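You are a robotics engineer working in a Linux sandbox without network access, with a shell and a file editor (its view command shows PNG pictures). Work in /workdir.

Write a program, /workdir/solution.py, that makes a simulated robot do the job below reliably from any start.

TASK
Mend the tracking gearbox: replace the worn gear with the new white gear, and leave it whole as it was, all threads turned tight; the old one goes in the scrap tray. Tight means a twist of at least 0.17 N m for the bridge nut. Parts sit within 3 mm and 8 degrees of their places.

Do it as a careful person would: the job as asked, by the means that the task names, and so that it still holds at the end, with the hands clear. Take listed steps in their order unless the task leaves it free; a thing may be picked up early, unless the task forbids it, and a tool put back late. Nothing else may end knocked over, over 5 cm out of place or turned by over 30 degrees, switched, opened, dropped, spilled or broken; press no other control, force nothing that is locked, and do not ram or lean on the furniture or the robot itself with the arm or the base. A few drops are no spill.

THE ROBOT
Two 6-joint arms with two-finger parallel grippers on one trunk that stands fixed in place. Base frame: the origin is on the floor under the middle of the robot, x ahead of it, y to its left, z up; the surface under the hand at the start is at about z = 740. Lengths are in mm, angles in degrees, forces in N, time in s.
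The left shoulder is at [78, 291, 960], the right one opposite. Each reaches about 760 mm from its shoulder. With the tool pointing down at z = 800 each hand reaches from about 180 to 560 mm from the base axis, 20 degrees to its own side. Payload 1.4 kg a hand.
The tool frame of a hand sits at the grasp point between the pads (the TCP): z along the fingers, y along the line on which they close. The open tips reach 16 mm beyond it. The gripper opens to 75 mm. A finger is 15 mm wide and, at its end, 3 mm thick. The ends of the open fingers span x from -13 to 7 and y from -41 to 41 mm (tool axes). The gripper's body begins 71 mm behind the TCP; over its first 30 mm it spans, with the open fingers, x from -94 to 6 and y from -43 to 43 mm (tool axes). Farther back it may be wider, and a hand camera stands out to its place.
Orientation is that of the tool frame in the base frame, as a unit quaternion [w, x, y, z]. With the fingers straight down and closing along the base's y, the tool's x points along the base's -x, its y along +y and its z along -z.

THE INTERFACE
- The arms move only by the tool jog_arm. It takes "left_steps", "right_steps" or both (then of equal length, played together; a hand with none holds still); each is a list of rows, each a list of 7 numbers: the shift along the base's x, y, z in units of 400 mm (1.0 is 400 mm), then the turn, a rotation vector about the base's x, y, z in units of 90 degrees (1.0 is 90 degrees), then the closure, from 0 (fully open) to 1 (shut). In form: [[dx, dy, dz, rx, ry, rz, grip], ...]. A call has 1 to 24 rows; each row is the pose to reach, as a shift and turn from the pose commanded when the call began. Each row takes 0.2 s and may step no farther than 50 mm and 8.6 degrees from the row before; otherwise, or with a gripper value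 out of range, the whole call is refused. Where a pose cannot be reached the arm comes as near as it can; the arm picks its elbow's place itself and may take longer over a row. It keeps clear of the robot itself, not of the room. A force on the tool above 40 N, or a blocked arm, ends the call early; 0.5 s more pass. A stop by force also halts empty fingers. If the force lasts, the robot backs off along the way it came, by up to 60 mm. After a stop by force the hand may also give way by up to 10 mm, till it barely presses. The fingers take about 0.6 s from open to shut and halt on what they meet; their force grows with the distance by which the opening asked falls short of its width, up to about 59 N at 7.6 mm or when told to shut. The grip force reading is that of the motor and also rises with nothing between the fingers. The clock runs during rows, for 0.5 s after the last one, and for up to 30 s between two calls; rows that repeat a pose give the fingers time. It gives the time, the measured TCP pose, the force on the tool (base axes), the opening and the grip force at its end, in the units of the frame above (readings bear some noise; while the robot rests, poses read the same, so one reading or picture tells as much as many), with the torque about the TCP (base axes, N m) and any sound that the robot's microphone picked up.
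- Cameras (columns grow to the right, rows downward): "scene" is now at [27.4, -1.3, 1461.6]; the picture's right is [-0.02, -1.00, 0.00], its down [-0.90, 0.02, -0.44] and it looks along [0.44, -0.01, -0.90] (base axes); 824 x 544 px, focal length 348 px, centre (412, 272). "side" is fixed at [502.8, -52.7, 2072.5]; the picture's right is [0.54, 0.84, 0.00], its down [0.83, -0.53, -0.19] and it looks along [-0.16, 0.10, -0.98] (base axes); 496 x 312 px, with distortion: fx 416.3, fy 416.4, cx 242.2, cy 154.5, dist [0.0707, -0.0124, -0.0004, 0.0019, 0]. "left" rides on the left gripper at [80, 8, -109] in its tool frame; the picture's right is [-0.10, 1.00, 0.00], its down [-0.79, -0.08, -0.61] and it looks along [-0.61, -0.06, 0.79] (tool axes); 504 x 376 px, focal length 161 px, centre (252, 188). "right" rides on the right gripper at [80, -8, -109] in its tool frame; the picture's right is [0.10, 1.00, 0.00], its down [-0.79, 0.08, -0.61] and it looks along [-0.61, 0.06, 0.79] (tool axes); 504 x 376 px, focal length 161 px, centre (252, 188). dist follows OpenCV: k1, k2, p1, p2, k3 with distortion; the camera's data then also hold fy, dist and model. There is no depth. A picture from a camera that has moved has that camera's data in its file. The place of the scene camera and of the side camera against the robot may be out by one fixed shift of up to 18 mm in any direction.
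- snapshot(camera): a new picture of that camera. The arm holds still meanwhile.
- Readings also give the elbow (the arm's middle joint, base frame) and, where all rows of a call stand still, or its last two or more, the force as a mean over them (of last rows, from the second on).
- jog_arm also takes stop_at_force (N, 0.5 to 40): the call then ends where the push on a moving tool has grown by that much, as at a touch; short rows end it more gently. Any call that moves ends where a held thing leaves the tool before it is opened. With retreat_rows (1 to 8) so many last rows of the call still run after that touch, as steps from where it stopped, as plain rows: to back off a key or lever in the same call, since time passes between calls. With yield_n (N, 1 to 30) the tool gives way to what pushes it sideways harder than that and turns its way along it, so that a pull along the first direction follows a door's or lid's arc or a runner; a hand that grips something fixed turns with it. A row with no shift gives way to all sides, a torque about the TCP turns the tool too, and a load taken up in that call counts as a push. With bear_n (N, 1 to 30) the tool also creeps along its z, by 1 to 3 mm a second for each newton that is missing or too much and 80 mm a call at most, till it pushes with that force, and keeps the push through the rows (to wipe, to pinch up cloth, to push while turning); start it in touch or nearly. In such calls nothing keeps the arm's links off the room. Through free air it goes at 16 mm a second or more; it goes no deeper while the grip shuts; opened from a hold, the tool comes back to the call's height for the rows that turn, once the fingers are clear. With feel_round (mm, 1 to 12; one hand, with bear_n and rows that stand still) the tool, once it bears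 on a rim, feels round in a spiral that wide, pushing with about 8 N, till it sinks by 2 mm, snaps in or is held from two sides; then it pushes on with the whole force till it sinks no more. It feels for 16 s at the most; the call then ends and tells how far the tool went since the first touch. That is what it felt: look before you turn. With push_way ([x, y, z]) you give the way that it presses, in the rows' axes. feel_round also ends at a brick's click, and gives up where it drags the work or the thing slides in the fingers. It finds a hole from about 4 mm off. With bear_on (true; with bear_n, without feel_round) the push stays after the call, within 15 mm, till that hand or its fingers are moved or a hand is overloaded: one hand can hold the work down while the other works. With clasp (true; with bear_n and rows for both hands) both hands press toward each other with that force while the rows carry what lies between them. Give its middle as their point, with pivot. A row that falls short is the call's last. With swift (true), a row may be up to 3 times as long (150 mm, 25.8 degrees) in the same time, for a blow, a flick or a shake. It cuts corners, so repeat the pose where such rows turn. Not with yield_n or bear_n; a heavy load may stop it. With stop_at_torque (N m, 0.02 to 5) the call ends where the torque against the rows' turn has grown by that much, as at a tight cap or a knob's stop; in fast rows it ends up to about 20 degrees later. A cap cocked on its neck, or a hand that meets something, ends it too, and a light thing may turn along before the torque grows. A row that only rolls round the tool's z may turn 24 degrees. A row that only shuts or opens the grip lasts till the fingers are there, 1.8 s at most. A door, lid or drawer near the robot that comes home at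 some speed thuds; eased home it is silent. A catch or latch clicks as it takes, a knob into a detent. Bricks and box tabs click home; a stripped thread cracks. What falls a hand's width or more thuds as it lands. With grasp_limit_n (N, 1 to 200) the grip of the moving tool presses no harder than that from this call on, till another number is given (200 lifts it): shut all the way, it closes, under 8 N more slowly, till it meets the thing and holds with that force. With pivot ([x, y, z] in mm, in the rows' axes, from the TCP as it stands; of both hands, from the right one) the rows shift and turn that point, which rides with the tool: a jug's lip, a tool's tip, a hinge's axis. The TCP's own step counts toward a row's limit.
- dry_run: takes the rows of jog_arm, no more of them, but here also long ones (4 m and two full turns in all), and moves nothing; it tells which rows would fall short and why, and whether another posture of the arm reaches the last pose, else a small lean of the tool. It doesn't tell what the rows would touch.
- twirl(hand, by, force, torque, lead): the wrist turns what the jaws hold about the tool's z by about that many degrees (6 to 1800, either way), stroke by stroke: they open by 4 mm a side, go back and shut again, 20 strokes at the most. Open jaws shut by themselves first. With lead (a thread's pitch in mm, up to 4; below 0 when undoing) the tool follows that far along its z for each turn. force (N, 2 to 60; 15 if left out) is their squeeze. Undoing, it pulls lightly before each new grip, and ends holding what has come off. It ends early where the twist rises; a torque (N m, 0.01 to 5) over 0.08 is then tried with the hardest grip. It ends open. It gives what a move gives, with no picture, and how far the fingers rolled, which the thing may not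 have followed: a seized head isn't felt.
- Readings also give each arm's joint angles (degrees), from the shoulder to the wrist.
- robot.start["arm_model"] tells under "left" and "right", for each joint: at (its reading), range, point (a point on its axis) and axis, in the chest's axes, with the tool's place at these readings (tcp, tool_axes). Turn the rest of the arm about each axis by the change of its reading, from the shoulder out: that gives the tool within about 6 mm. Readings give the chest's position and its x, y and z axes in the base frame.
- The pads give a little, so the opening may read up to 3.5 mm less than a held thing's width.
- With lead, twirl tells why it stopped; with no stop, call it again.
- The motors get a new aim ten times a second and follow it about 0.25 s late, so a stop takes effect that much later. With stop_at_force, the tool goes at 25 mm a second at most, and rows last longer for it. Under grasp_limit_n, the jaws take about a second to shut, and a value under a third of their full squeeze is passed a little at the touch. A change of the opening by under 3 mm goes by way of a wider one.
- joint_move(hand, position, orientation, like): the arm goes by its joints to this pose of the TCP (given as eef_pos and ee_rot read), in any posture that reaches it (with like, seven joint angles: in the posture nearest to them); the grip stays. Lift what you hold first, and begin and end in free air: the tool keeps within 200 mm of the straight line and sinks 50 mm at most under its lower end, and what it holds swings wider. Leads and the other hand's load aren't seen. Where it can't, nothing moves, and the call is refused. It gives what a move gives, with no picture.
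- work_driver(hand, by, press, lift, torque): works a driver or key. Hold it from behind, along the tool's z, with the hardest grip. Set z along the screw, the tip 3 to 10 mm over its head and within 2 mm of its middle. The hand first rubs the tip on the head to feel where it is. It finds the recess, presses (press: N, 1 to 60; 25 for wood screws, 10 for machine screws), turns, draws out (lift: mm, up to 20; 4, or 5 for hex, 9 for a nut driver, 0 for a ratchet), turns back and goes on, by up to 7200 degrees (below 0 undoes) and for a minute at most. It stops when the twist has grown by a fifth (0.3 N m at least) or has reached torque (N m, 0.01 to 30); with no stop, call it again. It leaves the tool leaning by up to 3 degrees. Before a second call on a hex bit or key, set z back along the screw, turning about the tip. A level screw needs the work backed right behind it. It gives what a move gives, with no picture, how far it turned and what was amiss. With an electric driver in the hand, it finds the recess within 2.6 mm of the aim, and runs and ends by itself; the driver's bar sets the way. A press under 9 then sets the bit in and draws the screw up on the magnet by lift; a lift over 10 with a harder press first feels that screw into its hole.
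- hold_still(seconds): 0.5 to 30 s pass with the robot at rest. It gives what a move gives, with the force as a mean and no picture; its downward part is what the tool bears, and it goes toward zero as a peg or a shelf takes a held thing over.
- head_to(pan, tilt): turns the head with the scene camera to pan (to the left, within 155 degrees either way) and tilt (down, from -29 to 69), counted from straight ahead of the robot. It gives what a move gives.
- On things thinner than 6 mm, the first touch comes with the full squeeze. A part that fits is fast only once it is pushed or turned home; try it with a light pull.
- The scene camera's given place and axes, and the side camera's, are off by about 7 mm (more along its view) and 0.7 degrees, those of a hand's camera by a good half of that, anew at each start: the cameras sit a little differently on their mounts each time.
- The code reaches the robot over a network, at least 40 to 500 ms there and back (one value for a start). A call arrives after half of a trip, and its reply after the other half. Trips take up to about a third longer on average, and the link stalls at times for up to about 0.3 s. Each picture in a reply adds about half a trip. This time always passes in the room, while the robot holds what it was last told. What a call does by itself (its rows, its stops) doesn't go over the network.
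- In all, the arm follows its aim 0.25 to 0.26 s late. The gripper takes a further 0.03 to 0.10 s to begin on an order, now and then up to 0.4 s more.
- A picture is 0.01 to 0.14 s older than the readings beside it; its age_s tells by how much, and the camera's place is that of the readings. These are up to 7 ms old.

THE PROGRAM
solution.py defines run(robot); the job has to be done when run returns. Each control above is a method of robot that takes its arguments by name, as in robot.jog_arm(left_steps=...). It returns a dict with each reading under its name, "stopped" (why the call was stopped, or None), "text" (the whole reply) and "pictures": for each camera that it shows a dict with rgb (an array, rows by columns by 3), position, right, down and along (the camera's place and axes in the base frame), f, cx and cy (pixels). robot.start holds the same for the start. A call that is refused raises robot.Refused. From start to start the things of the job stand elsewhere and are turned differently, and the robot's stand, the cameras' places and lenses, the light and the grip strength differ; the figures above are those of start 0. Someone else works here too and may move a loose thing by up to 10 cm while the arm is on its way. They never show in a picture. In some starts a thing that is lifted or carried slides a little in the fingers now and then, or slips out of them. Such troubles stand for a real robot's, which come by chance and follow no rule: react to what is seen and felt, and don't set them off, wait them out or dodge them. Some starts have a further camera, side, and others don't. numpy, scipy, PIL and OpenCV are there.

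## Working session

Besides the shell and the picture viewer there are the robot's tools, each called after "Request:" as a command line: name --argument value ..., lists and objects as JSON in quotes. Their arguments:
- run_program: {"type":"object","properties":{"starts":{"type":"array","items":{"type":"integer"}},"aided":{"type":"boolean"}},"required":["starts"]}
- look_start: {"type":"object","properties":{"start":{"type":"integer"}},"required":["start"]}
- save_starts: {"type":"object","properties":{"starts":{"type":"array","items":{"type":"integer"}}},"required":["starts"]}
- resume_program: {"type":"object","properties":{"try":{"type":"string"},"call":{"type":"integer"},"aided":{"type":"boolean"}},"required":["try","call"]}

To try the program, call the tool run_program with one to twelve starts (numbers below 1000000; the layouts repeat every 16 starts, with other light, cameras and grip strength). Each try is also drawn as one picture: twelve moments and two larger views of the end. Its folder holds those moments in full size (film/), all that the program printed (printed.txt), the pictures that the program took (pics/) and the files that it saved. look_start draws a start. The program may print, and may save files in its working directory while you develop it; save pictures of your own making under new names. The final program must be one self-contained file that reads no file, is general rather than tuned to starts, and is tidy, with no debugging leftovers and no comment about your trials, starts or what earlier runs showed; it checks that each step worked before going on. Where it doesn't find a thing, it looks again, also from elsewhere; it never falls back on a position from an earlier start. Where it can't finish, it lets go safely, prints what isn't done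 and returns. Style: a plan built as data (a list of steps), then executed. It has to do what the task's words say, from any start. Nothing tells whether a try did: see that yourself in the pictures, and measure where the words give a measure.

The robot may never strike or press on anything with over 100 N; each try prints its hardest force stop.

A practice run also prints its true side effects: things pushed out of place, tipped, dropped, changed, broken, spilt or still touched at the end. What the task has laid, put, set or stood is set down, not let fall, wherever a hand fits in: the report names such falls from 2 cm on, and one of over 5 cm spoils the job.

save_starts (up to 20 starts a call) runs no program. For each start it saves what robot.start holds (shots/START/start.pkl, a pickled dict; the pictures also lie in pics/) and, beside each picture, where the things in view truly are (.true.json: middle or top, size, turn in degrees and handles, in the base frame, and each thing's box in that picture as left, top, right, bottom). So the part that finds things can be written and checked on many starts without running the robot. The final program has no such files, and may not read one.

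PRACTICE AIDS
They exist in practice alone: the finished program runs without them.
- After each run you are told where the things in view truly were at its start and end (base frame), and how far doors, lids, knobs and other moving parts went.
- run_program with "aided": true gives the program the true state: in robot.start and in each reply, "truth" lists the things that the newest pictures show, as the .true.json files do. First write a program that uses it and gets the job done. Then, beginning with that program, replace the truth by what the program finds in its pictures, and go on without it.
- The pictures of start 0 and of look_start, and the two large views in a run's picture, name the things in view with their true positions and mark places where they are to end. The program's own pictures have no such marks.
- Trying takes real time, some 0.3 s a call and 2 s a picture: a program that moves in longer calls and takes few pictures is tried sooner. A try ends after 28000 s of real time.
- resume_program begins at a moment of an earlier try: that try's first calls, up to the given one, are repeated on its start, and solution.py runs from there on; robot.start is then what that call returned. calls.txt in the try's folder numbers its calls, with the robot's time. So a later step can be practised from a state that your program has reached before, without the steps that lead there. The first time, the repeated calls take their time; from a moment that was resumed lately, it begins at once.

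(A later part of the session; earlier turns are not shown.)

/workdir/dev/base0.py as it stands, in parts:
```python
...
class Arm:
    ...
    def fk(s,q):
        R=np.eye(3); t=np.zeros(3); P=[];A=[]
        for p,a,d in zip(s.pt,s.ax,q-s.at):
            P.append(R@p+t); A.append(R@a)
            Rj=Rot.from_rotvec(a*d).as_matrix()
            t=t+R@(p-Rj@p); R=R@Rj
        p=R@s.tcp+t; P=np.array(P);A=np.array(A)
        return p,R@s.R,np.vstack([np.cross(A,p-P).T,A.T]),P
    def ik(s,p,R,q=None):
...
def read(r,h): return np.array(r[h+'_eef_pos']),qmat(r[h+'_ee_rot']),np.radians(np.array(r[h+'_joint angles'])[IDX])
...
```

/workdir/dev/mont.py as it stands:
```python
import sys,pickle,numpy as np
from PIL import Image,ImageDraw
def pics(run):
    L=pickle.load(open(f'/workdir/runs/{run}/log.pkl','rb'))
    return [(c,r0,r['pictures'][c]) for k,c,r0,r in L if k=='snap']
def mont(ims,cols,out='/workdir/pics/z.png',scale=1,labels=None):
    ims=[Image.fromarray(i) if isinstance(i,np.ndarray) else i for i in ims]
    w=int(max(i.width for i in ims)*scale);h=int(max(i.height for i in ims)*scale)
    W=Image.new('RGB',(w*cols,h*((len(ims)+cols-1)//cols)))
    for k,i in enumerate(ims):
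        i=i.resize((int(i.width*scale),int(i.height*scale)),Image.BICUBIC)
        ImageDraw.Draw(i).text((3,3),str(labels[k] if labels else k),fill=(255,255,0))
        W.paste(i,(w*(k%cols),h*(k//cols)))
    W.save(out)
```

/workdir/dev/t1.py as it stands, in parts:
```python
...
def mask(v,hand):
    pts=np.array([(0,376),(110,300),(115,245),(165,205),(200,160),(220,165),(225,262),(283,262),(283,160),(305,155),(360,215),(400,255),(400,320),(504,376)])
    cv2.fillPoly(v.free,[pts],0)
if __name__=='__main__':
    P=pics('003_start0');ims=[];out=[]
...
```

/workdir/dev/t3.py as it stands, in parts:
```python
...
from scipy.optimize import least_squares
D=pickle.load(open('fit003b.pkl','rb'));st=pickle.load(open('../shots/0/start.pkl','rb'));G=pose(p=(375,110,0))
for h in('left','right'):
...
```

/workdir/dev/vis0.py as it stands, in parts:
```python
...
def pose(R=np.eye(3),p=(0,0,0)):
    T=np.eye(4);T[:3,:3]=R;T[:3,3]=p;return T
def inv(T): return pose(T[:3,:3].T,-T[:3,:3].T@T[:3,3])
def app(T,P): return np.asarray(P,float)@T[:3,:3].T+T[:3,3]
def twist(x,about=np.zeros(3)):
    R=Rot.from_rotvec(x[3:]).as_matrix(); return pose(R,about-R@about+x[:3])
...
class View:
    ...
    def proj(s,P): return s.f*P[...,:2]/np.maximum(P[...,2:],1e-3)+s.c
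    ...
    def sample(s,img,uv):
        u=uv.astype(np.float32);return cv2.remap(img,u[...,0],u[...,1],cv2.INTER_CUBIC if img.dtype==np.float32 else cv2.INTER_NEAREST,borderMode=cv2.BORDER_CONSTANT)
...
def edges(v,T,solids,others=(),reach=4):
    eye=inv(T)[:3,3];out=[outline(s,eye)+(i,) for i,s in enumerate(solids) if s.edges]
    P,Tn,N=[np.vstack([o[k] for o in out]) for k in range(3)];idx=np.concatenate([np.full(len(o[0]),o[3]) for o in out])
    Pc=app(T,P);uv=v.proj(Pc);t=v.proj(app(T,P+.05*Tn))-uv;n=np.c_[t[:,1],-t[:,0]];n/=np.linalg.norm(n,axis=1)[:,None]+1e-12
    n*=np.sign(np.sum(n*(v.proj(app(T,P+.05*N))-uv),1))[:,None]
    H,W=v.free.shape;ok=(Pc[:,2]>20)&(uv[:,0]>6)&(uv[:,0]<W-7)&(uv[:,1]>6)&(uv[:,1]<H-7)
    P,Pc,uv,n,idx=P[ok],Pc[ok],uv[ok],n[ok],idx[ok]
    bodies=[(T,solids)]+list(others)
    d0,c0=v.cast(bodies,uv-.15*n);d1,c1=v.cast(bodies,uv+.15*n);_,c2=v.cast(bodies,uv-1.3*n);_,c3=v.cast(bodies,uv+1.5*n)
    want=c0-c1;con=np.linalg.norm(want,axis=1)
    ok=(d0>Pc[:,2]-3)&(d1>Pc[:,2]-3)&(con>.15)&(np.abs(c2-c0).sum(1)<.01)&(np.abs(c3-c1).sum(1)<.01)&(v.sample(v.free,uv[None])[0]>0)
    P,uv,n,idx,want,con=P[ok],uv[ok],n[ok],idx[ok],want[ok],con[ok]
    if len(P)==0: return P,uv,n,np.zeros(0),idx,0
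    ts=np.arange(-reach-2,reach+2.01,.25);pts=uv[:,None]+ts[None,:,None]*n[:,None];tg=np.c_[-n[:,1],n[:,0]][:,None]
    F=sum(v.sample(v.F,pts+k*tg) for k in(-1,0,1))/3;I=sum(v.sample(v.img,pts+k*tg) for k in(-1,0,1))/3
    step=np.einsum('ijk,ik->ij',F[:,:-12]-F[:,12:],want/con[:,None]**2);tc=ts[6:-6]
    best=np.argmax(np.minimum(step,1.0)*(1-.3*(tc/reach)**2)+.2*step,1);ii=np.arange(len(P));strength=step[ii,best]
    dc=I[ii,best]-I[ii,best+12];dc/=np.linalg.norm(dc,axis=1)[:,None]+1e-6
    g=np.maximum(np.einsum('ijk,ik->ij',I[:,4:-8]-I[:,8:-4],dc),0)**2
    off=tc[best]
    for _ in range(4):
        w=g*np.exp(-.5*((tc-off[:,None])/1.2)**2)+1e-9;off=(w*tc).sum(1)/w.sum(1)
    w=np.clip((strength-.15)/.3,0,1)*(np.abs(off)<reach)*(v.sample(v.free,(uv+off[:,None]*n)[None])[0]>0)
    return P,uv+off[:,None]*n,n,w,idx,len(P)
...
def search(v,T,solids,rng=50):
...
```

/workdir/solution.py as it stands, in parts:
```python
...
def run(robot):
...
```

View /workdir/pics/z.png

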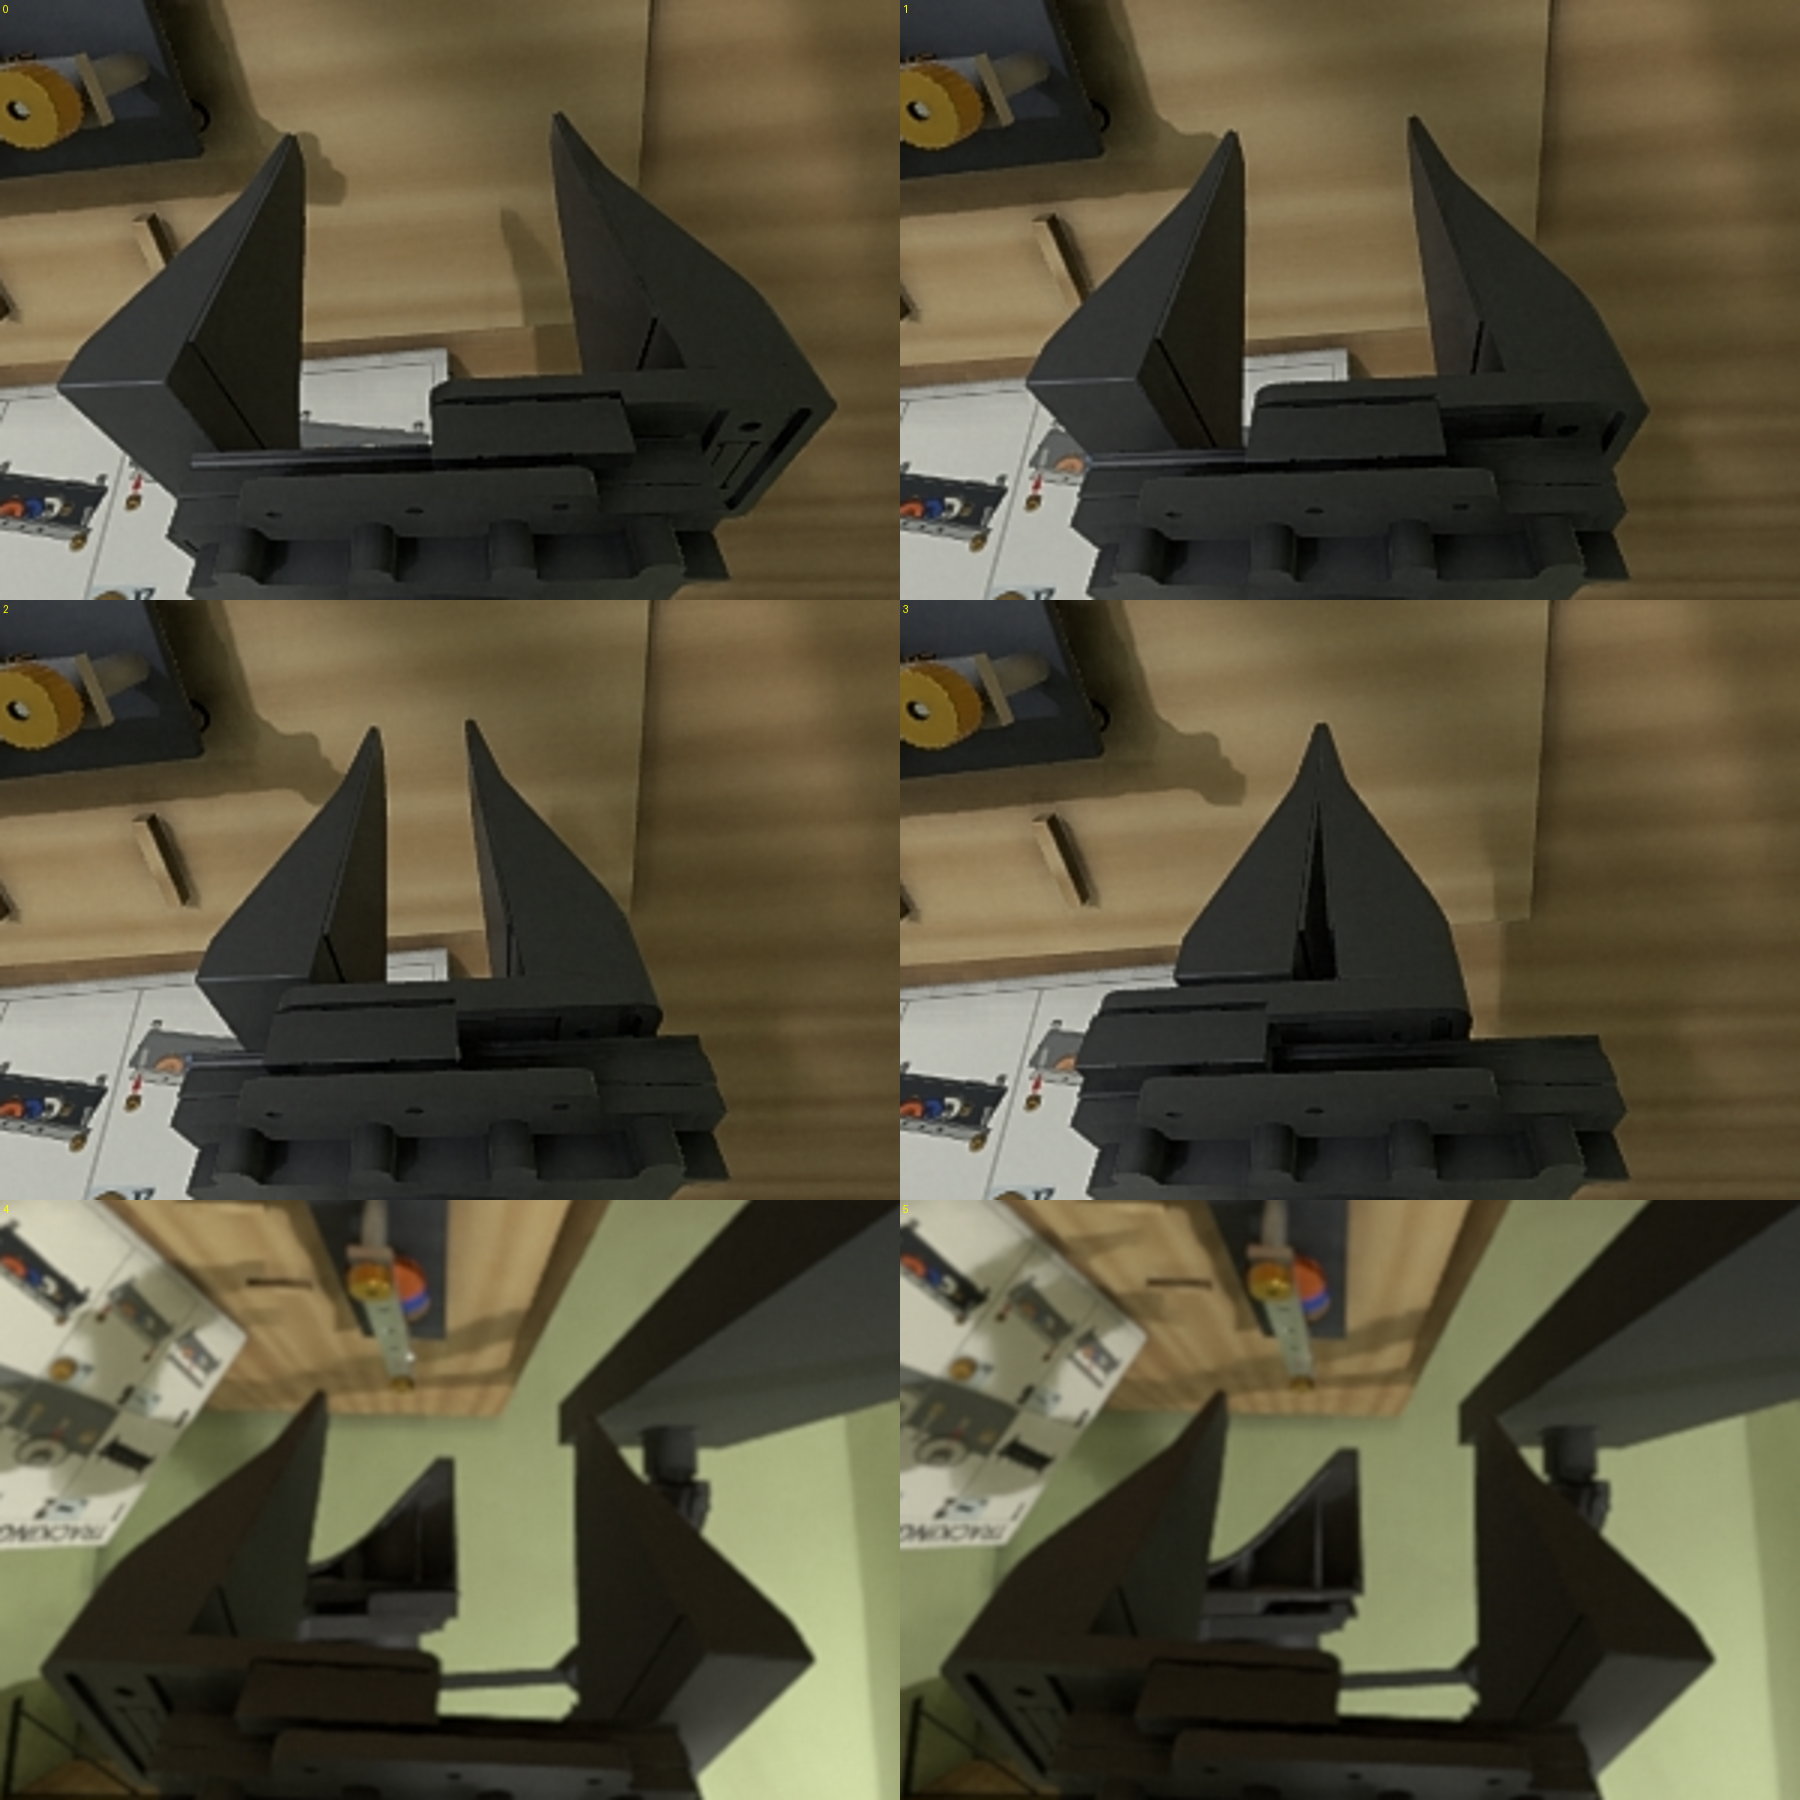

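```bash
cd /workdir/dev; cat > t4.py <<'EOF'
from vis0 import *; from base0 import *; from mont import *
P=pics('004_start0')
def nominal(h):
    s=1 if h=='left' else -1
    R=np.array([[-.0976*s,-.7875,-.6087],[.9952,-.077*s,-.0598*s],[0,-.6117,.7911]])
    return pose(Rot.from_matrix(R).as_matrix(),(80,8*s,-109.3))
if __name__=='__main__':
  M=nominal('left');gaps=[75,50,25,0]
  # rows = z on plane x=6; cols = y
  zs=np.arange(24,-50,-.5);ys=np.arange(-80,80,.1)
  Y,Z=np.meshgrid(ys,zs);X=np.stack([6+0*Y,Y,Z],-1);E=[];ims=[]
  for k in range(4):
    v=View(P[k][2]);im=v.sample(v.img,v.proj(app(inv(M),X)));ims.append(np.clip(im,0,255).astype(np.uint8).repeat(5,0))
    w=im[...,0]-im[...,2]*.7;e=[]
    for row in w:
        m=row<38;g=np.gradient(cv2.GaussianBlur(row[None],(0,0),3)[0])
        lab=np.flatnonzero(np.diff(m.astype(int)));out=[]
        for i in lab:
            s=slice(max(0,i-12),i+13);ww=g[s]**2;out.append((ww*ys[s]).sum()/ww.sum())
        e.append(out)
    E.append(e)
  for i in range(0,len(zs),4):
    print(zs[i],' | '.join(' '.join('%.1f'%x for x in E[k][i]) for k in range(4)))
EOF
python3 t4.py
```

```text
24.0 -61.0 | -60.9 | -61.3 | -62.2
22.0 -60.3 | -60.0 | -62.1 | -62.4 -61.4 -60.7
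20.0 -60.1 | -59.5 | -59.5 | -59.6
18.0 -58.0 | -57.4 | -59.5 | -59.3
16.0 -57.3 | -57.1 | -59.5 | -57.6
14.0 -57.3 | -56.2 | -57.8 | -57.4
12.0 -56.6 | -56.0 | -57.7 | -57.3
10.0 -56.5 -41.3 -38.1 37.2 40.0 | -55.4 -28.6 -25.9 24.5 27.3 | -58.1 -15.9 -13.5 12.1 14.7 | -59.4 -2.3 1.2
8.0 -57.8 -41.6 -37.0 36.7 40.2 | -58.0 -28.9 -24.8 24.3 27.6 | -59.2 -16.4 -12.7 12.0 15.2 | -61.1 -2.6 1.6
6.0 -59.7 -42.0 -36.1 36.1 40.6 | -59.2 -29.2 -24.3 24.0 28.0 | -63.5 -63.1 -60.2 -16.7 -12.3 11.8 15.5 | -61.2 -3.2 2.0
4.0 -63.6 -63.3 -59.4 -42.3 -35.4 35.6 40.8 | -60.4 -29.6 -23.9 23.7 28.4 | -63.5 -17.1 -12.0 11.9 15.8 | -63.6 -3.4 2.3
2.0 -63.5 -42.6 -34.8 35.1 41.2 | -63.6 -61.3 -60.0 -30.1 -23.1 23.4 28.7 | -63.9 -17.5 -11.7 11.8 16.2 | -63.9 -3.7 2.6
0.0 -78.9 -78.3 -77.7 -66.6 -43.1 -33.7 34.5 41.6 | -64.4 -30.5 -22.6 23.1 29.1 | -76.7 -75.9 -73.6 -71.3 -70.0 -65.3 -17.9 -11.2 11.8 16.5 | -77.7 -73.2 -73.1 -70.3 -4.2 3.0
-2.0 -43.5 -33.1 34.0 42.0 | -30.8 -22.1 22.8 29.5 | -18.1 -10.8 11.8 16.8 | -4.5 3.3
-4.0 -43.8 -32.4 33.4 42.2 | -31.2 -21.5 22.5 29.8 | -18.6 -10.6 11.8 17.3 | -4.9 3.7
-6.0 -44.2 -31.9 33.1 42.6 | -31.6 -21.0 22.4 30.0 | -18.9 -10.4 11.8 17.7 | -5.4 4.0
-8.0 -44.9 -31.3 33.0 43.0 | -31.9 -20.7 22.3 30.5 | -19.2 -10.3 11.9 17.9 | -5.6 4.4
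-10.0 -45.3 -30.9 32.7 43.2 54.8 54.9 | -32.4 -20.4 22.2 30.7 54.7 54.9 | -19.5 -10.1 11.8 18.3 | -6.1 4.6
-12.0 -45.4 -30.5 32.3 43.6 | -32.6 -20.2 22.0 31.2 54.0 54.1 | -20.0 -9.8 11.7 18.7 | -6.3 5.1
-14.0 -45.9 -30.1 32.0 44.1 | -33.1 -19.9 21.7 31.4 53.1 53.3 | -20.5 -9.6 11.5 19.1 | -6.8 5.3
-16.0 -46.3 -29.7 31.7 44.5 | -33.7 -19.6 21.5 31.9 52.5 52.8 | -21.1 -9.3 11.6 19.4 | -7.3 5.8
-18.0 -47.0 -29.3 31.6 45.1 | -34.4 -19.3 21.3 32.6 | -21.8 -9.1 11.6 20.1 | -7.9 6.5
-20.0 -48.0 -28.9 31.3 45.9 | -35.3 -19.0 21.2 33.4 | -22.7 -9.0 11.5 20.9 | -8.8 7.3
-22.0 -67.2 -65.7 -48.8 -28.5 31.0 46.7 | -67.2 -65.9 -35.9 -18.8 21.1 34.2 | -67.2 -65.8 -23.6 -8.7 11.4 21.7 | -67.0 -65.9 -9.7 8.1
-24.0 -67.0 -64.0 -49.5 -28.1 30.6 47.4 | -67.1 -63.6 -36.8 -18.5 21.0 35.0 | -67.1 -64.1 -24.3 -8.6 11.3 22.5 | -67.1 -64.0 -10.5 8.9
-26.0 -65.5 -62.4 -50.3 -27.6 30.3 48.7 | -65.6 -62.4 -37.8 -18.1 20.7 35.8 | -65.6 -62.6 -25.2 -8.4 11.1 23.3 | -65.6 -62.5 -11.3 9.7
-28.0 -63.9 -60.9 -51.1 -27.1 30.2 49.4 | -63.9 -60.6 -38.6 -17.9 20.5 36.7 | -63.9 -60.9 -25.9 -8.3 11.0 24.2 | -64.0 -60.9 -12.3 10.5
-30.0 -62.3 -59.2 -52.1 -26.9 29.9 50.1 | -62.4 -59.5 -39.6 -17.5 20.4 37.5 | -62.4 -59.6 -26.8 -8.1 11.0 25.0 | -62.4 -59.3 -13.1 11.4
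-32.0 -61.0 -57.5 -52.9 -26.5 29.6 50.9 | -61.0 -56.9 -40.3 -17.3 20.4 38.3 | -61.0 -57.4 -27.6 -8.0 11.1 25.8 | -61.0 -57.7 -13.9 12.1
-34.0 -59.4 -56.4 -53.6 -26.0 29.5 51.7 | -59.4 -55.2 -41.2 -17.1 20.2 39.2 | -59.5 -56.1 -28.6 -7.9 11.1 26.6 | -59.5 -55.4 -14.7 13.0
-36.0 -57.9 -25.7 29.3 52.5 | -57.9 -53.4 -42.1 -16.9 20.1 40.0 | -57.9 -53.7 -29.4 -7.7 11.1 27.5 | -57.9 -54.1 -15.6 13.8
-38.0 -56.4 -25.3 29.0 53.3 | -56.4 -52.7 -43.0 -16.6 20.1 40.8 | -56.4 -53.0 -30.3 -7.6 11.1 28.3 | -56.4 -52.8 -16.5 14.7
-40.0 -56.3 -25.0 28.7 54.1 | -54.9 -51.8 -43.8 -16.3 19.9 41.6 | -54.9 -51.9 -31.2 -7.5 11.2 29.1 | -54.9 -51.8 -17.3 15.5
-42.0 -57.2 -24.8 28.6 55.0 | -53.4 -50.3 -44.5 -16.1 19.8 42.6 | -53.4 -50.2 -32.0 -7.3 11.1 30.0 | -53.4 -50.5 -18.2 16.3
-44.0 -58.2 -24.4 28.2 55.8 | -51.8 -49.2 -45.4 -15.8 19.8 43.2 | -51.7 -49.4 -32.8 -7.2 11.1 30.8 | -51.8 -49.3 -19.1 17.2
-46.0 -59.0 -24.1 28.2 56.6 | -49.2 -47.6 -46.3 -15.5 19.6 44.1 | -50.1 -49.0 -33.7 -7.1 11.2 31.7 | -50.3 -50.3 -50.2 -48.8 -19.9 17.9
-48.0 -59.8 -23.7 27.9 57.4 | -48.6 -15.3 19.6 45.0 | -34.5 -6.9 11.2 32.4 | -48.7 -48.6 -20.8 18.8
```

```bash
cd /workdir/dev; cat > fing.py <<'EOF'
from vis0 import *; from t4 import nominal
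def finger_outline(gap):
    P,Tn,N=[],[],[]
    for s in(-1,1):
        g=gap/2
        for a,b,n,k in(((6.5,g+3.1,15),(6.5,g+7.8,-11),(0,1,0),14),((6.5,g+8.2,-12.5),(6.5,g+21.5,-44.5),(0,1,0),20),((6.5,g+.6,16),(6.5,g+2.4,16),(0,0,1),3),((4,g,16),(-6,g,16),(0,-1,0),5),((-10,g,12.4),(-29,g,-9.3),(0,-1,0),14)):
            a,b,n=[np.array(x,float)*[1,s,1] for x in(a,b,n)];t=np.linspace(0,1,k)[:,None]
            P.append(a+(b-a)*t);Tn.append(np.tile((b-a)/np.linalg.norm(b-a),(k,1)));N.append(np.tile(n,(k,1)))
    return np.vstack(P),np.vstack(Tn),np.vstack(N)
def normals(v,T,P,Tn,N):
    uv=v.proj(app(T,P));t=v.proj(app(T,P+.05*Tn))-uv;n=np.c_[t[:,1],-t[:,0]];n/=np.linalg.norm(n,axis=1)[:,None]+1e-12
    return uv,n*np.sign(np.sum(n*(v.proj(app(T,P+.05*N))-uv),1))[:,None]
def measure(v,uv,n,want,reach):
    con=np.linalg.norm(want,axis=1)
    ts=np.arange(-reach-2,reach+2.01,.25);pts=uv[:,None]+ts[None,:,None]*n[:,None];tg=np.c_[-n[:,1],n[:,0]][:,None]
    F=sum(v.sample(v.F,pts+k*tg) for k in(-1,0,1))/3;I=sum(v.sample(v.img,pts+k*tg) for k in(-1,0,1))/3
    step=np.einsum('ijk,ik->ij',F[:,:-12]-F[:,12:],want/con[:,None]**2);tc=ts[6:-6]
    best=np.argmax(np.minimum(step,1.0)*(1-.3*(tc/reach)**2)+.2*step,1);ii=np.arange(len(uv));strength=step[ii,best]
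    dc=I[ii,best]-I[ii,best+12];dc/=np.linalg.norm(dc,axis=1)[:,None]+1e-6
    g=np.maximum(np.einsum('ijk,ik->ij',I[:,4:-8]-I[:,8:-4],dc),0)**2
    off=tc[best]
    for _ in range(4):
        w=g*np.exp(-.5*((tc-off[:,None])/1.2)**2)+1e-9;off=(w*tc).sum(1)/w.sum(1)
    return uv+off[:,None]*n,np.clip((strength-.15)/.3,0,1)*(np.abs(off)<reach)
def calib(views,gaps,M0):
    outs=[finger_outline(g) for g in gaps];T0=inv(M0)
    d=np.stack(np.meshgrid(*[np.arange(-11,11.1,1.)]*3),-1).reshape(-1,3);S=-(d**2).sum(1)*.0003*len(views)
    for v,(P,Tn,N) in zip(views,outs):
        uv,n=normals(v,T0,P,Tn,N);U=v.proj(app(T0,P)[None]+d[:,None]);L=cv2.GaussianBlur(v.F[...,2],(0,0),.8)
        S=S+np.clip(v.sample(L,U+1.8*n)-v.sample(L,U-1.8*n),-.1,.3).mean(1)/.3
    T=pose(p=d[S.argmax()])@T0
    for reach in(3,2.5,2.5):
        obs=[]
        for v,(P,Tn,N) in zip(views,outs):
            uv,n=normals(v,T,P,Tn,N);m,w=measure(v,uv,n,np.tile([-.1,.15,-.35],(len(P),1)),reach);obs.append((P,m,n,w))
        P,uv,n,w=[np.concatenate(x) for x in zip(*obs)];w=w/len(views)
        for it in range(5):
            Pc=app(T,P);r=np.sum(n*(v.proj(Pc)-uv),1)
            g=np.c_[n*v.f/Pc[:,2:],-np.sum(n*Pc[:,:2],1)*v.f/Pc[:,2]**2]
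            J=np.c_[g,np.cross(Pc,g)];ww=w/(1+(r/.5)**2)
            D=T@inv(T0);x0=np.r_[D[:3,3],Rot.from_matrix(D[:3,:3]).as_rotvec()];L=np.diag(np.repeat(1/np.array([4,.005])**2,3))
            T=twist(np.linalg.solve(J.T@(J*ww[:,None])+L,-J.T@(ww*r)-L@x0))@T
    return inv(T),r,w
if __name__=='__main__':
    import pickle;from mont import *
    np.set_printoptions(precision=2,suppress=True,linewidth=160);A=[];RR=[]
    for s in range(16):
        st=pickle.load(open(f'../shots/{s}/start.pkl','rb'));o=[]
        for h in('left','right'):
            M,r,w=calib([View(st['pictures'][h])],[75],nominal(h));D=M@inv(nominal(h));x=np.r_[M[:3,3]-nominal(h)[:3,3],Rot.from_matrix(D[:3,:3]).as_rotvec(degrees=True)];A.append(x);o+=[x,((w>.3)&(abs(r)<.5)).mean().round(2)];RR.append(np.where((w>.3)&(abs(r)<1.5),r,np.nan))
        print(s,*o)
    print(np.mean(A,0),np.std(A,0));print(np.nanmedian(RR,0).reshape(2,-1))
    P=pics('004_start0')
    for i,g in((0,75),(1,50),(5,75),(20,75)):
        if P[i][0]=='left':M,r,w=calib([View(P[i][2])],[g],nominal('left'));print(M[:3,3]-nominal('left')[:3,3],Rot.from_matrix((M@inv(nominal('left')))[:3,:3]).as_rotvec(degrees=True))
EOF
python3 fing.py
```

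```text
0 [-0.3   0.86  5.96  0.2   0.17 -0.11] 0.89 [-2.63  0.6   4.54  0.1   0.11 -0.07] 0.79
1 [-0.65 -3.57  4.78 -0.2   0.09  0.18] 0.71 [ 2.54  0.63  1.82  0.16  0.1  -0.07] 0.81
2 [-2.42 -5.18  1.7  -0.07  0.21  0.19] 0.66 [-4.74 -1.66  7.56  0.3   0.19 -0.18] 0.65
3 [ 2.85  0.72  1.22  0.1   0.08 -0.05] 0.85 [ 4.95 -0.84  0.22 -0.17  0.14  0.09] 0.78
4 [-1.55 -3.18  1.89 -0.    0.15  0.07] 0.74 [ 1.02 -1.78  0.73  0.12  0.08 -0.09] 0.73
5 [ 6.65 -2.15 -4.02  0.07  0.13  0.02] 0.86 [-2.24 -2.2   2.76 -0.43  0.06  0.28] 0.81
6 [-0.66  7.17  2.79 -0.15  0.15 -0.02] 0.86 [-1.03  0.09  2.89  0.01  0.07 -0.01] 0.63
7 [-2.77 -1.82  4.02 -0.03  0.17  0.08] 0.81 [ 4.53  4.2  -1.29 -0.09  0.16 -0.02] 0.69
8 [ 0.53 -1.64 -0.45  0.1   0.12 -0.05] 0.82 [ 3.85  1.05 -0.89  0.23  0.23 -0.13] 0.72
9 [-2.67  1.61 -0.89 -0.02  0.13  0.02] 0.84 [-0.96  0.37  1.05 -0.05  0.05  0.  ] 0.72
10 [-5.96  1.86  8.93  0.02  0.16 -0.09] 0.74 [ 3.54  2.1  -1.43 -0.1   0.11  0.  ] 0.65
11 [ 4.2  -1.06 -4.14 -0.03  0.15  0.07] 0.88 [ 3.86 -0.16 -0.07 -0.31  0.15  0.17] 0.63
12 [-0.31 -5.51  5.25  0.02  0.11  0.11] 0.79 [ 2.99 -3.77 -0.07 -0.08  0.12  0.09] 0.9
13 [ 0.94  2.04  1.43  0.02  0.16 -0.03] 0.82 [ 3.9   0.56  4.11 -0.1   0.34  0.05] 0.71
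14 [-0.74  0.87  5.91 -0.01  0.17 -0.03] 0.83 [-0.71  6.56  3.26 -0.02  0.04 -0.09] 0.5
15 [ 2.96  0.32  1.21 -0.1   0.18  0.06] 0.85 [-1.39  3.91  2.73 -0.27  0.17  0.06] 0.72
[ 0.55  0.03  1.99 -0.02  0.14  0.01] [3.   2.87 2.97 0.15 0.06 0.1 ]
[[ 0.35  0.32  0.33  0.33  0.31  0.32  0.34  0.32  0.36  0.38  0.38  0.42  0.36  0.13 -0.04 -0.04 -0.05 -0.04 -0.03 -0.03 -0.02 -0.04 -0.04 -0.02 -0.06 -0.03
  -0.04 -0.04 -0.05 -0.05 -0.04 -0.06 -0.04 -0.05 -0.35 -0.3   0.01 -0.26 -0.23 -0.2  -0.22  0.22  0.24  0.28  0.23  0.16  0.19  0.24  0.3   0.36  0.46  0.6
   0.7   0.81  0.88  1.03]
 [ 0.27  0.21  0.27  0.28  0.3   0.32  0.3   0.32  0.32  0.33  0.36  0.39  0.35  0.12 -0.04 -0.04 -0.03 -0.01 -0.03 -0.01 -0.02 -0.04 -0.05 -0.04 -0.06 -0.04
  -0.03 -0.09 -0.09 -0.08 -0.11 -0.11 -0.11 -0.05 -0.26 -0.3  -0.15 -0.23 -0.25 -0.23 -0.19  0.17  0.18  0.23  0.15  0.1   0.15  0.16  0.23  0.27  0.39  0.49
   0.58  0.68  0.8   0.93]]
[-0.19  0.84  5.86] [ 0.23  0.17 -0.15]
[-0.16  0.93  5.69] [ 0.19  0.18 -0.1 ]
[-0.16  0.81  6.01] [ 0.2   0.12 -0.13]
```

```bash
cd /workdir/dev; python3 - <<'EOF'
s=open('fing.py').read()
old=s[s.index("        for a,b,n,k in(("):s.index("            a,b,n=[np")]
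new="        for a,b,n,k in(((6,g+2.85,13),(6,g+7.3,-12.5),(0,1,0),14),((6,g+8.2,-14.5),(6,g+21.5,-46.5),(0,1,0),20),((6,g+.6,14.25),(6,g+2.2,14.25),(0,0,1),3),((3.5,g-.2,14),(-6.5,g-.2,14),(0,-1,0),5),((-10.5,g+.15,10.4),(-22,g+.3,-2.7),(0,-1,0),9)):\n"
open('fing.py','w').write(s.replace(old,new))
EOF
python3 fing.py | tail -10 | cut -c1-200
cat > t5.py <<'EOF'
from fing import *; from base0 import *; from mont import *; from t1 import mask
def model():
    S=[box('dark',0,0,773,779.6,44.4,119.3),box('steel',0,0,820,826,12.1,118.1)]
    for y in(-105,105): S+=[cyl('brass',0,y,830.3,840.8,12.35),cyl('steel',0,y,779.6,820,6.8),cyl('brass',0,y,826,831,7,'')]
    for y,c,z in zip((24,-13.5,-51),('worn','blue','orange'),(782,791,800)): S+=[cyl(c,0,y,z,z+7.5,28.3,''),cyl(c,0,y,z+7.5,z+18,10,''),cyl('hole',0,y,826,826.01,3.6,'top')]
    S+=[cyl('brass',0,61.5,782,790,10,'')]
    return S
if __name__=='__main__':
    G=pose(p=(375,110,0));out=[]
    for run in('003_start0','004_start0'):
      for i,(c,r,p) in enumerate(pics(run)):
        if c!='left' or (run[2]=='4' and i<7):continue
        v=View(p);mask(v,c);T=search(v,inv(v.given)@G,model());T,res=fit(v,T,model());good=(res[3]>.3)&(abs(res[5])<.5)
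        P,uv,n,w,idx,rr=res;Pc=app(T,P);g=np.c_[n*v.f/Pc[:,2:],-np.sum(n*Pc[:,:2],1)*v.f/Pc[:,2]**2];J=np.c_[g,np.cross(Pc,g)];ww=w/(1+(rr/.5)**2)
        out.append((r,v.given,G@inv(T),J.T@(J*ww[:,None]),good.mean(),good.sum()))
    print(np.array([o[4] for o in out]));pickle.dump(out,open('fit004.pkl','wb'))
EOF
python3 t5.py; cat > t6.py <<'EOF'
from fing import *; from base0 import *; from mont import *
D=pickle.load(open('fit004.pkl','rb'));st=pickle.load(open('../shots/0/start.pkl','rb'));a=Arm(st,'left')
P=pics('004_start0');M,_,_=calib([View(P[i][2]) for i in (0,1,20,30)],[75,50,75,75],nominal('left'));print(M[:3,3])
Mg=[inv(pose(read(d[0],'left')[1],read(d[0],'left')[0]))@d[1] for d in D[13:]];print(np.mean([m[:3,3] for m in Mg],0),np.std([m[:3,3] for m in Mg],0),Rot.from_matrix([m[:3,:3] for m in Mg]).mean().as_matrix().round(4).tolist())
M0=pose(Rot.from_matrix([m[:3,:3] for m in Mg]).mean().as_matrix(),np.mean([m[:3,3] for m in Mg],0))
Q=[];E=[]
for r,given,C,H,gm,gs in D:
    if gm<.6: continue
    X=given@inv(M0);q,_=a.ik(X[:3,3],X[:3,:3],read(r,'left')[2]);X=C@inv(M);q2,_=a.ik(X[:3,3],X[:3,:3],q);Q.append(q);E.append(np.degrees(q2-q))
Q=np.array(Q);E=np.array(E);pickle.dump((Q,E,M,M0),open('qe.pkl','wb'))
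import matplotlib;matplotlib.use('Agg');import matplotlib.pyplot as pl
def tau(q):
    p,R,J,Pt=a.fk(q);A=J[3:].T;out=np.zeros(6)
    for k,(m,c) in enumerate([(0,Pt[0]),(1.3,(Pt[1]+Pt[2])/2),(1.0,(Pt[2]+Pt[3])/2),(.45,Pt[3]*.5+Pt[4]*.5),(.4,Pt[5]),(.7,p+R@[-36,0,-85])]):
        for j in range(k+1): out[j]+=A[j]@np.cross(c-Pt[j],[0,0,-9.81e-3*m])
    return out
Tq=np.array([tau(q) for q in Q]);f,ax=pl.subplots(2,6,figsize=(18,7))
for j in range(6): ax[0,j].plot(Tq[:,j],E[:,j],'.');ax[1,j].plot(np.degrees(Q[:,j]),E[:,j],'.')
pl.tight_layout();pl.savefig('../pics/z.png',dpi=90)
EOF
python3 t6.py
```

```text
14 [-1.19  0.8   4.09 -0.01  0.09 -0.05] 0.97 [-7.56  2.83  8.74 -0.29 -0.01  0.19] 0.52
15 [ 2.7   0.24 -1.06 -0.05  0.08 -0.  ] 0.88 [-1.74  3.91  0.69 -0.32  0.07  0.07] 0.87
[-0.01 -0.09  0.15 -0.04  0.06  0.02] [3.29 2.67 3.34 0.17 0.06 0.11]
[[ 0.21  0.18  0.18  0.14  0.09  0.1   0.08  0.08  0.09  0.07  0.07  0.06  0.02 -0.12  0.03  0.04  0.02  0.01  0.01  0.02  0.02  0.02  0.01  0.   -0.02 -0.
  -0.   -0.02 -0.   -0.   -0.01 -0.07 -0.03 -0.06 -0.06 -0.09  0.07  0.02  0.01 -0.03 -0.02  0.39  0.12  0.15  0.11  0.05  0.05  0.09  0.12  0.1   0.23]
 [ 0.15  0.09  0.07  0.07  0.08  0.09  0.07  0.04  0.03  0.03  0.01  0.04 -0.02 -0.15  0.03  0.04  0.03  0.03  0.03  0.02  0.01  0.   -0.01 -0.01 -0.02 -0.01
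  -0.   -0.06 -0.05 -0.09 -0.09 -0.07 -0.09 -0.03 -0.04 -0.09 -0.02  0.02 -0.06 -0.05  0.    0.38  0.04  0.04 -0.01 -0.03 -0.07 -0.07 -0.02  0.    0.1 ]]
[-0.62  0.81  3.97] [ 0.25  0.09 -0.17]
[-0.77  0.87  4.17] [ 0.21  0.11 -0.13]
[-0.6   0.8   4.12] [ 0.23  0.04 -0.15]
[0.76 0.79 0.86 0.94 0.77 0.93 0.93 0.89 0.71 0.49 0.85 0.95 0.91 0.86 0.81 0.71 0.75 0.87 0.81 0.72 0.79 0.76 0.93 0.86 0.93 0.85 0.89 0.85 0.81 0.79 0.62
 0.86 0.87 0.98 0.73 0.75 0.77 0.95 0.64 0.96 0.8  0.79 0.84 0.78 0.78 0.94 0.86 0.78 0.99 0.93 0.98 0.83 0.78 0.73 0.88 0.86 0.72 0.87 0.88 0.87 0.84 0.85
 0.88 0.78]
[  79.34    8.85 -105.22]
[  80.1     7.4  -109.93] [0.45 0.32 0.18] [[-0.0978, -0.7876, -0.6084], [0.9952, -0.0773, -0.0599], [0.0001, -0.6114, 0.7913]]Traceback (most recent call last):
  File "/workdir/dev/t6.py", line 11, in <module>
    import matplotlib;matplotlib.use('Agg');import matplotlib.pyplot as pl
    ^^^^^^^^^^^^^^^^^
ModuleNotFoundError: No module named 'matplotlib'
```

```bash
cd /workdir/dev; cat >> mont.py <<'EOF'
def scat(series,cols,w=330,h=260,out='/workdir/pics/z.png'):
    ims=[]
    for name,x,y in series:
        im=Image.new('RGB',(w,h),'white');d=ImageDraw.Draw(im);x=np.array(x,float);y=np.array(y,float)
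        X=30+(x-x.min())/(np.ptp(x)+1e-9)*(w-40);Y=h-20-(y-y.min())/(np.ptp(y)+1e-9)*(h-40)
        for a,b in zip(X,Y):d.ellipse([a-2,b-2,a+2,b+2],fill='blue')
        d.text((60,2),name,fill='red');d.text((0,14),'%.2f'%y.max(),fill='black');d.text((0,h-28),'%.2f'%y.min(),fill='black');d.text((30,h-12),'%.2f'%x.min(),fill='black');d.text((w-45,h-12),'%.2f'%x.max(),fill='black');d.rectangle([0,0,w-1,h-1],outline='gray');ims.append(im)
    mont(ims,cols,out,labels=['']*len(ims))
EOF
sed -i '/matplotlib/d; /^Tq=/,$d' t6.py; cat >> t6.py <<'EOF'
Tq=np.array([tau(q) for q in Q])
scat([(f'e{j+1} vs tau',Tq[:,j],E[:,j]) for j in range(6)]+[(f'e{j+1} vs q',np.degrees(Q[:,j]),E[:,j]) for j in range(6)]+[('e2+e3+e4 vs tau4',Tq[:,3],E[:,1:4].sum(1))]+[(f'M{k} vs q6',[read(d[0],'left')[2][5] for d in D[13:]],[m[k,3] for m in Mg]) for k in range(3)],6)
EOF
python3 t6.py
```

```text
[  79.34    8.85 -105.22]
[  80.1     7.4  -109.93] [0.45 0.32 0.18] [[-0.0978, -0.7876, -0.6084], [0.9952, -0.0773, -0.0599], [0.0001, -0.6114, 0.7913]]
```

View /workdir/pics/z.png

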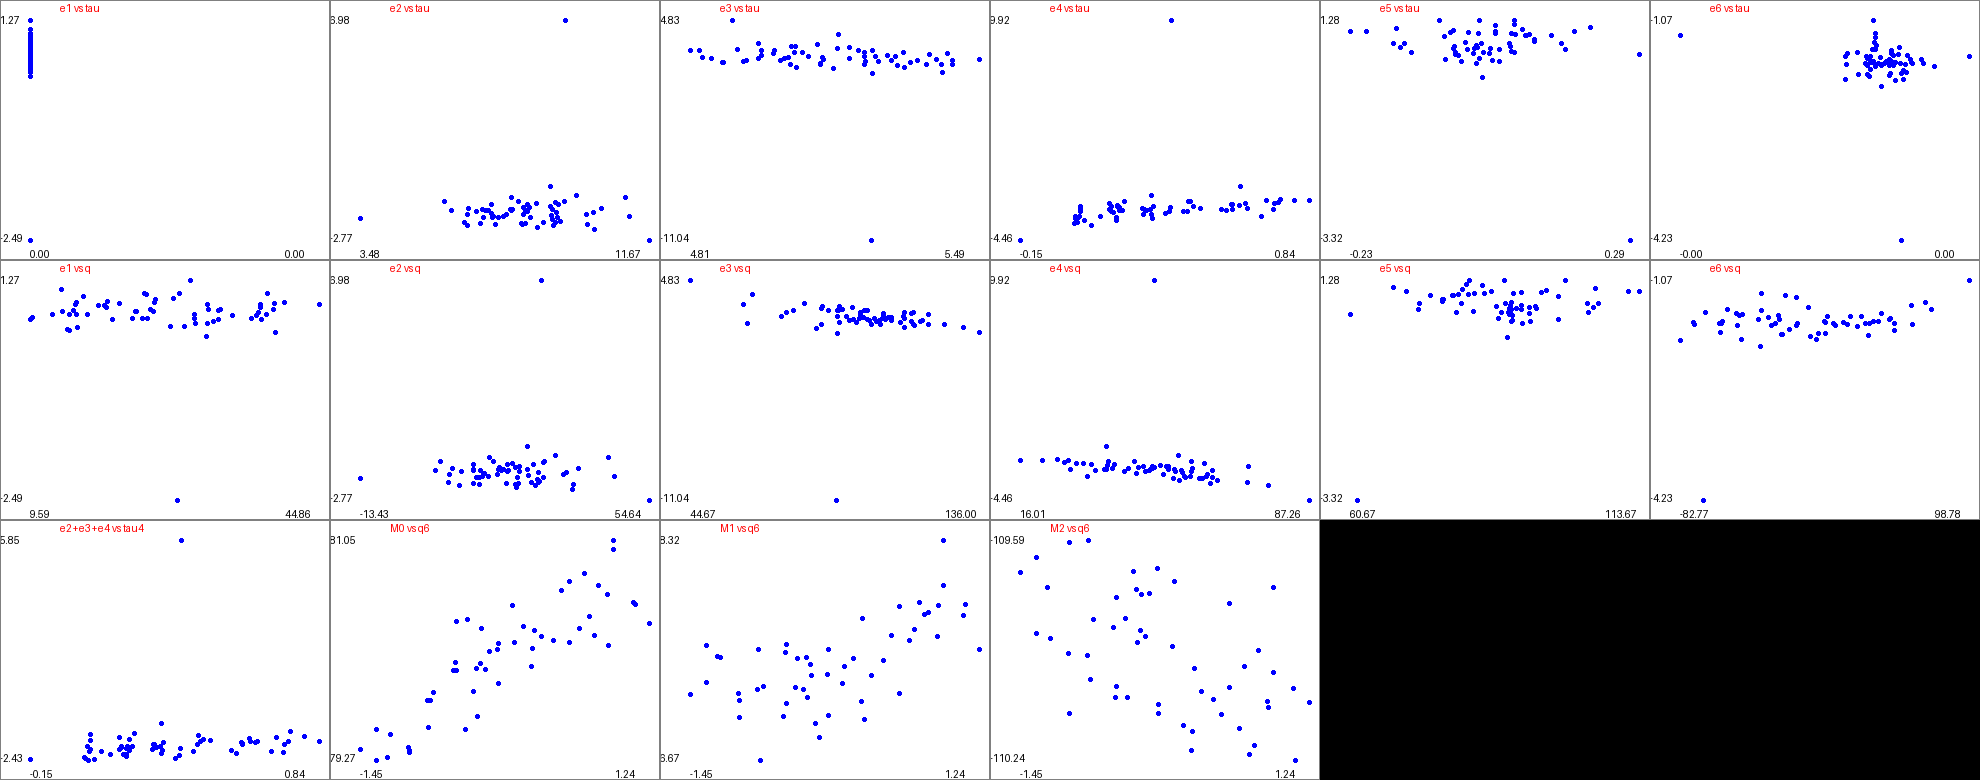

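```bash
cd /workdir/dev; cat > t7.py <<'EOF'
from fing import *; from base0 import *; from mont import *
D=pickle.load(open('fit004.pkl','rb'));st=pickle.load(open('../shots/0/start.pkl','rb'));a=Arm(st,'left')
_,_,M,M0=pickle.load(open('qe.pkl','rb'))
def tau(q):
    p,R,J,Pt=a.fk(q);A=J[3:].T;out=np.zeros(6)
    for k,(m,c) in enumerate([(0,Pt[0]),(1.3,(Pt[1]+Pt[2])/2),(1.0,(Pt[2]+Pt[3])/2),(.45,Pt[3]*.5+Pt[4]*.5),(.4,Pt[5]),(.7,p+R@[-36,0,-85])]):
        for j in range(k+1): out[j]+=A[j]@np.cross(c-Pt[j],[0,0,-9.81e-3*m])
    return out
Q=[];E=[];prev=None;DIR=[]
for r,given,C,H,gm,gs in D:
    X=given@inv(M0);q,_=a.ik(X[:3,3],X[:3,:3],read(r,'left')[2]);Y=C@inv(M)
    e=np.r_[Y[:3,3]-X[:3,3],Rot.from_matrix(Y[:3,:3]@X[:3,:3].T).as_rotvec(degrees=True)]
    d=np.sign(q-prev) if prev is not None else np.zeros(6);prev=q
    if gm<.7 or gs<200 or abs(e[3:]).max()>4: continue
    Q.append(q);E.append(e);DIR.append(d)
Q=np.array(Q);E=np.array(E);print(len(Q),E.mean(0),E.std(0))
def sk(v): return np.array([[0,-v[2],v[1]],[v[2],0,-v[0]],[-v[1],v[0],0]])
def feats(q,d,sets):
    p,R,J,Pt=a.fk(q);J=J*np.array([np.pi/180]*3+[1]*3)[:,None];t=tau(q);F=[];Z=np.zeros((3,3))
    def rigid(Rf,c,sp,sr): return np.block([[Rf*sp,-sk(p-c)@Rf*sr*np.pi/180],[Z,Rf*sr]])
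    if 'off' in sets:F.append(J*2)
    if 'tau' in sets:F.append(J*t*[0,.2,.3,1,2,0])
    if 'sgn' in sets:F.append(J*np.tanh(t/.05)*.5)
    if 'dir' in sets:F.append(J*d*.3)
    if 'ecc' in sets:F+=[J*np.sin(q)*.7,J*np.cos(q)*.7]
    if 'base' in sets:F.append(rigid(np.eye(3),np.array([375,110,800]),2,.3))
    if 'tool' in sets:F.append(rigid(R,p,1.5,.4))
    if 'tool2' in sets:F.append(rigid(R,p,5,3))
    if 'rot' in sets:F.append(rigid(np.eye(3),p,3,3))
    if 'link' in sets:
        for j in range(5):
            z=J[3:,j];x=np.cross(z,J[3:,j+1]) if j in(0,3,4) else Pt[j+1]-Pt[j];x=x/np.linalg.norm(x)
            F.append(rigid(np.c_[x,np.cross(z,x),z],Pt[j+1],1.5,.4))
    return np.hstack(F)
sig=np.array([.4,.4,.4,.15,.15,.15])
for sets in['off','off base tool','off base tool tau','off base tool sgn','off base tool dir','off base tool ecc','off base tool link','off base tool2','off tool rot','off tool2 rot','off base tool tau sgn dir ecc link tool2 rot','tool2 rot','off tau tool2 rot']:
    F=np.array([feats(q,d,sets.split()) for q,d in zip(Q,DIR)])/sig[None,:,None];y=E/sig;A=np.eye(F.shape[2])+np.einsum('nik,nil->kl',F,F);b=np.einsum('nik,ni->k',F,y)
    res=np.array([y[i]-F[i]@np.linalg.solve(A-F[i].T@F[i],b-F[i].T@y[i]) for i in range(len(y))])*sig
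    print(sets.ljust(48),res.std(0),np.median(abs(res),0)*1.48)
    if sets in('off base tool dir','off tool2 rot','off base tool tau','off base tool2'):print(np.linalg.solve(A,b))
EOF
python3 t7.py
```

```text
59 [ 0.04 -1.69  0.57  0.13 -2.25 -2.16] [1.15 0.89 0.97 0.38 0.39 0.18]
off                                              [0.8  0.99 1.34 0.28 0.24 0.17] [0.97 1.09 1.42 0.29 0.3  0.2 ]
off base tool                                    [0.52 0.76 0.46 0.15 0.23 0.16] [0.49 1.03 0.31 0.16 0.27 0.2 ]
off base tool tau                                [0.5  0.65 0.4  0.14 0.21 0.15] [0.49 0.86 0.31 0.11 0.21 0.19]
[ 0.06 -0.37  0.84 -0.88  0.12 -1.13  0.    0.46 -0.54  0.75  0.93  0.    0.17 -1.    3.03 -0.01 -4.03  0.73  0.69 -0.3   1.27  0.39 -0.56  0.29]
off base tool sgn                                [0.62 0.74 0.44 0.13 0.22 0.15] [0.62 0.88 0.3  0.11 0.27 0.21]
off base tool dir                                [0.44 0.4  0.38 0.13 0.22 0.08] [0.4  0.34 0.27 0.14 0.26 0.06]
[ 0.03  0.26  0.3  -1.1   0.06 -1.14 -0.46 -0.07 -0.04 -0.09 -0.2  -0.1  -1.49 -0.02  2.37  0.88 -3.4   0.76  0.34 -0.37 -0.71  0.43 -0.14  0.31]
off base tool ecc                                [0.45 0.66 0.34 0.13 0.21 0.12] [0.48 0.69 0.29 0.11 0.22 0.13]
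off base tool link                               [0.51 0.65 0.39 0.16 0.23 0.15] [0.5  0.74 0.3  0.15 0.28 0.19]
off base tool2                                   [0.52 0.76 0.46 0.15 0.23 0.16] [0.49 1.02 0.31 0.16 0.27 0.2 ]
[ 0.03  0.23  0.53 -1.25  0.08 -0.4  -0.71 -0.47  3.53  0.6  -3.69  0.74  0.23  0.12 -0.11  0.06 -0.01  0.54]
off tool rot                                     [0.54 0.7  0.46 0.15 0.23 0.16] [0.55 1.   0.46 0.13 0.28 0.21]
off tool2 rot                                    [0.54 0.7  0.46 0.15 0.23 0.16] [0.55 0.99 0.46 0.12 0.29 0.21]
[-0.09  0.21  0.37 -0.96  0.   -0.38  0.22  0.13 -0.14  0.05 -0.01  0.51 -1.05 -0.83  1.88  0.07 -0.47 -0.04]
off base tool tau sgn dir ecc link tool2 rot     [0.41 0.34 0.3  0.12 0.2  0.08] [0.36 0.33 0.24 0.12 0.18 0.08]
tool2 rot                                        [0.5  0.67 1.09 0.2  0.25 0.16] [0.56 0.78 1.15 0.19 0.29 0.21]
off tau tool2 rot                                [0.49 0.64 0.45 0.13 0.21 0.15] [0.5  0.78 0.44 0.09 0.21 0.19]
```

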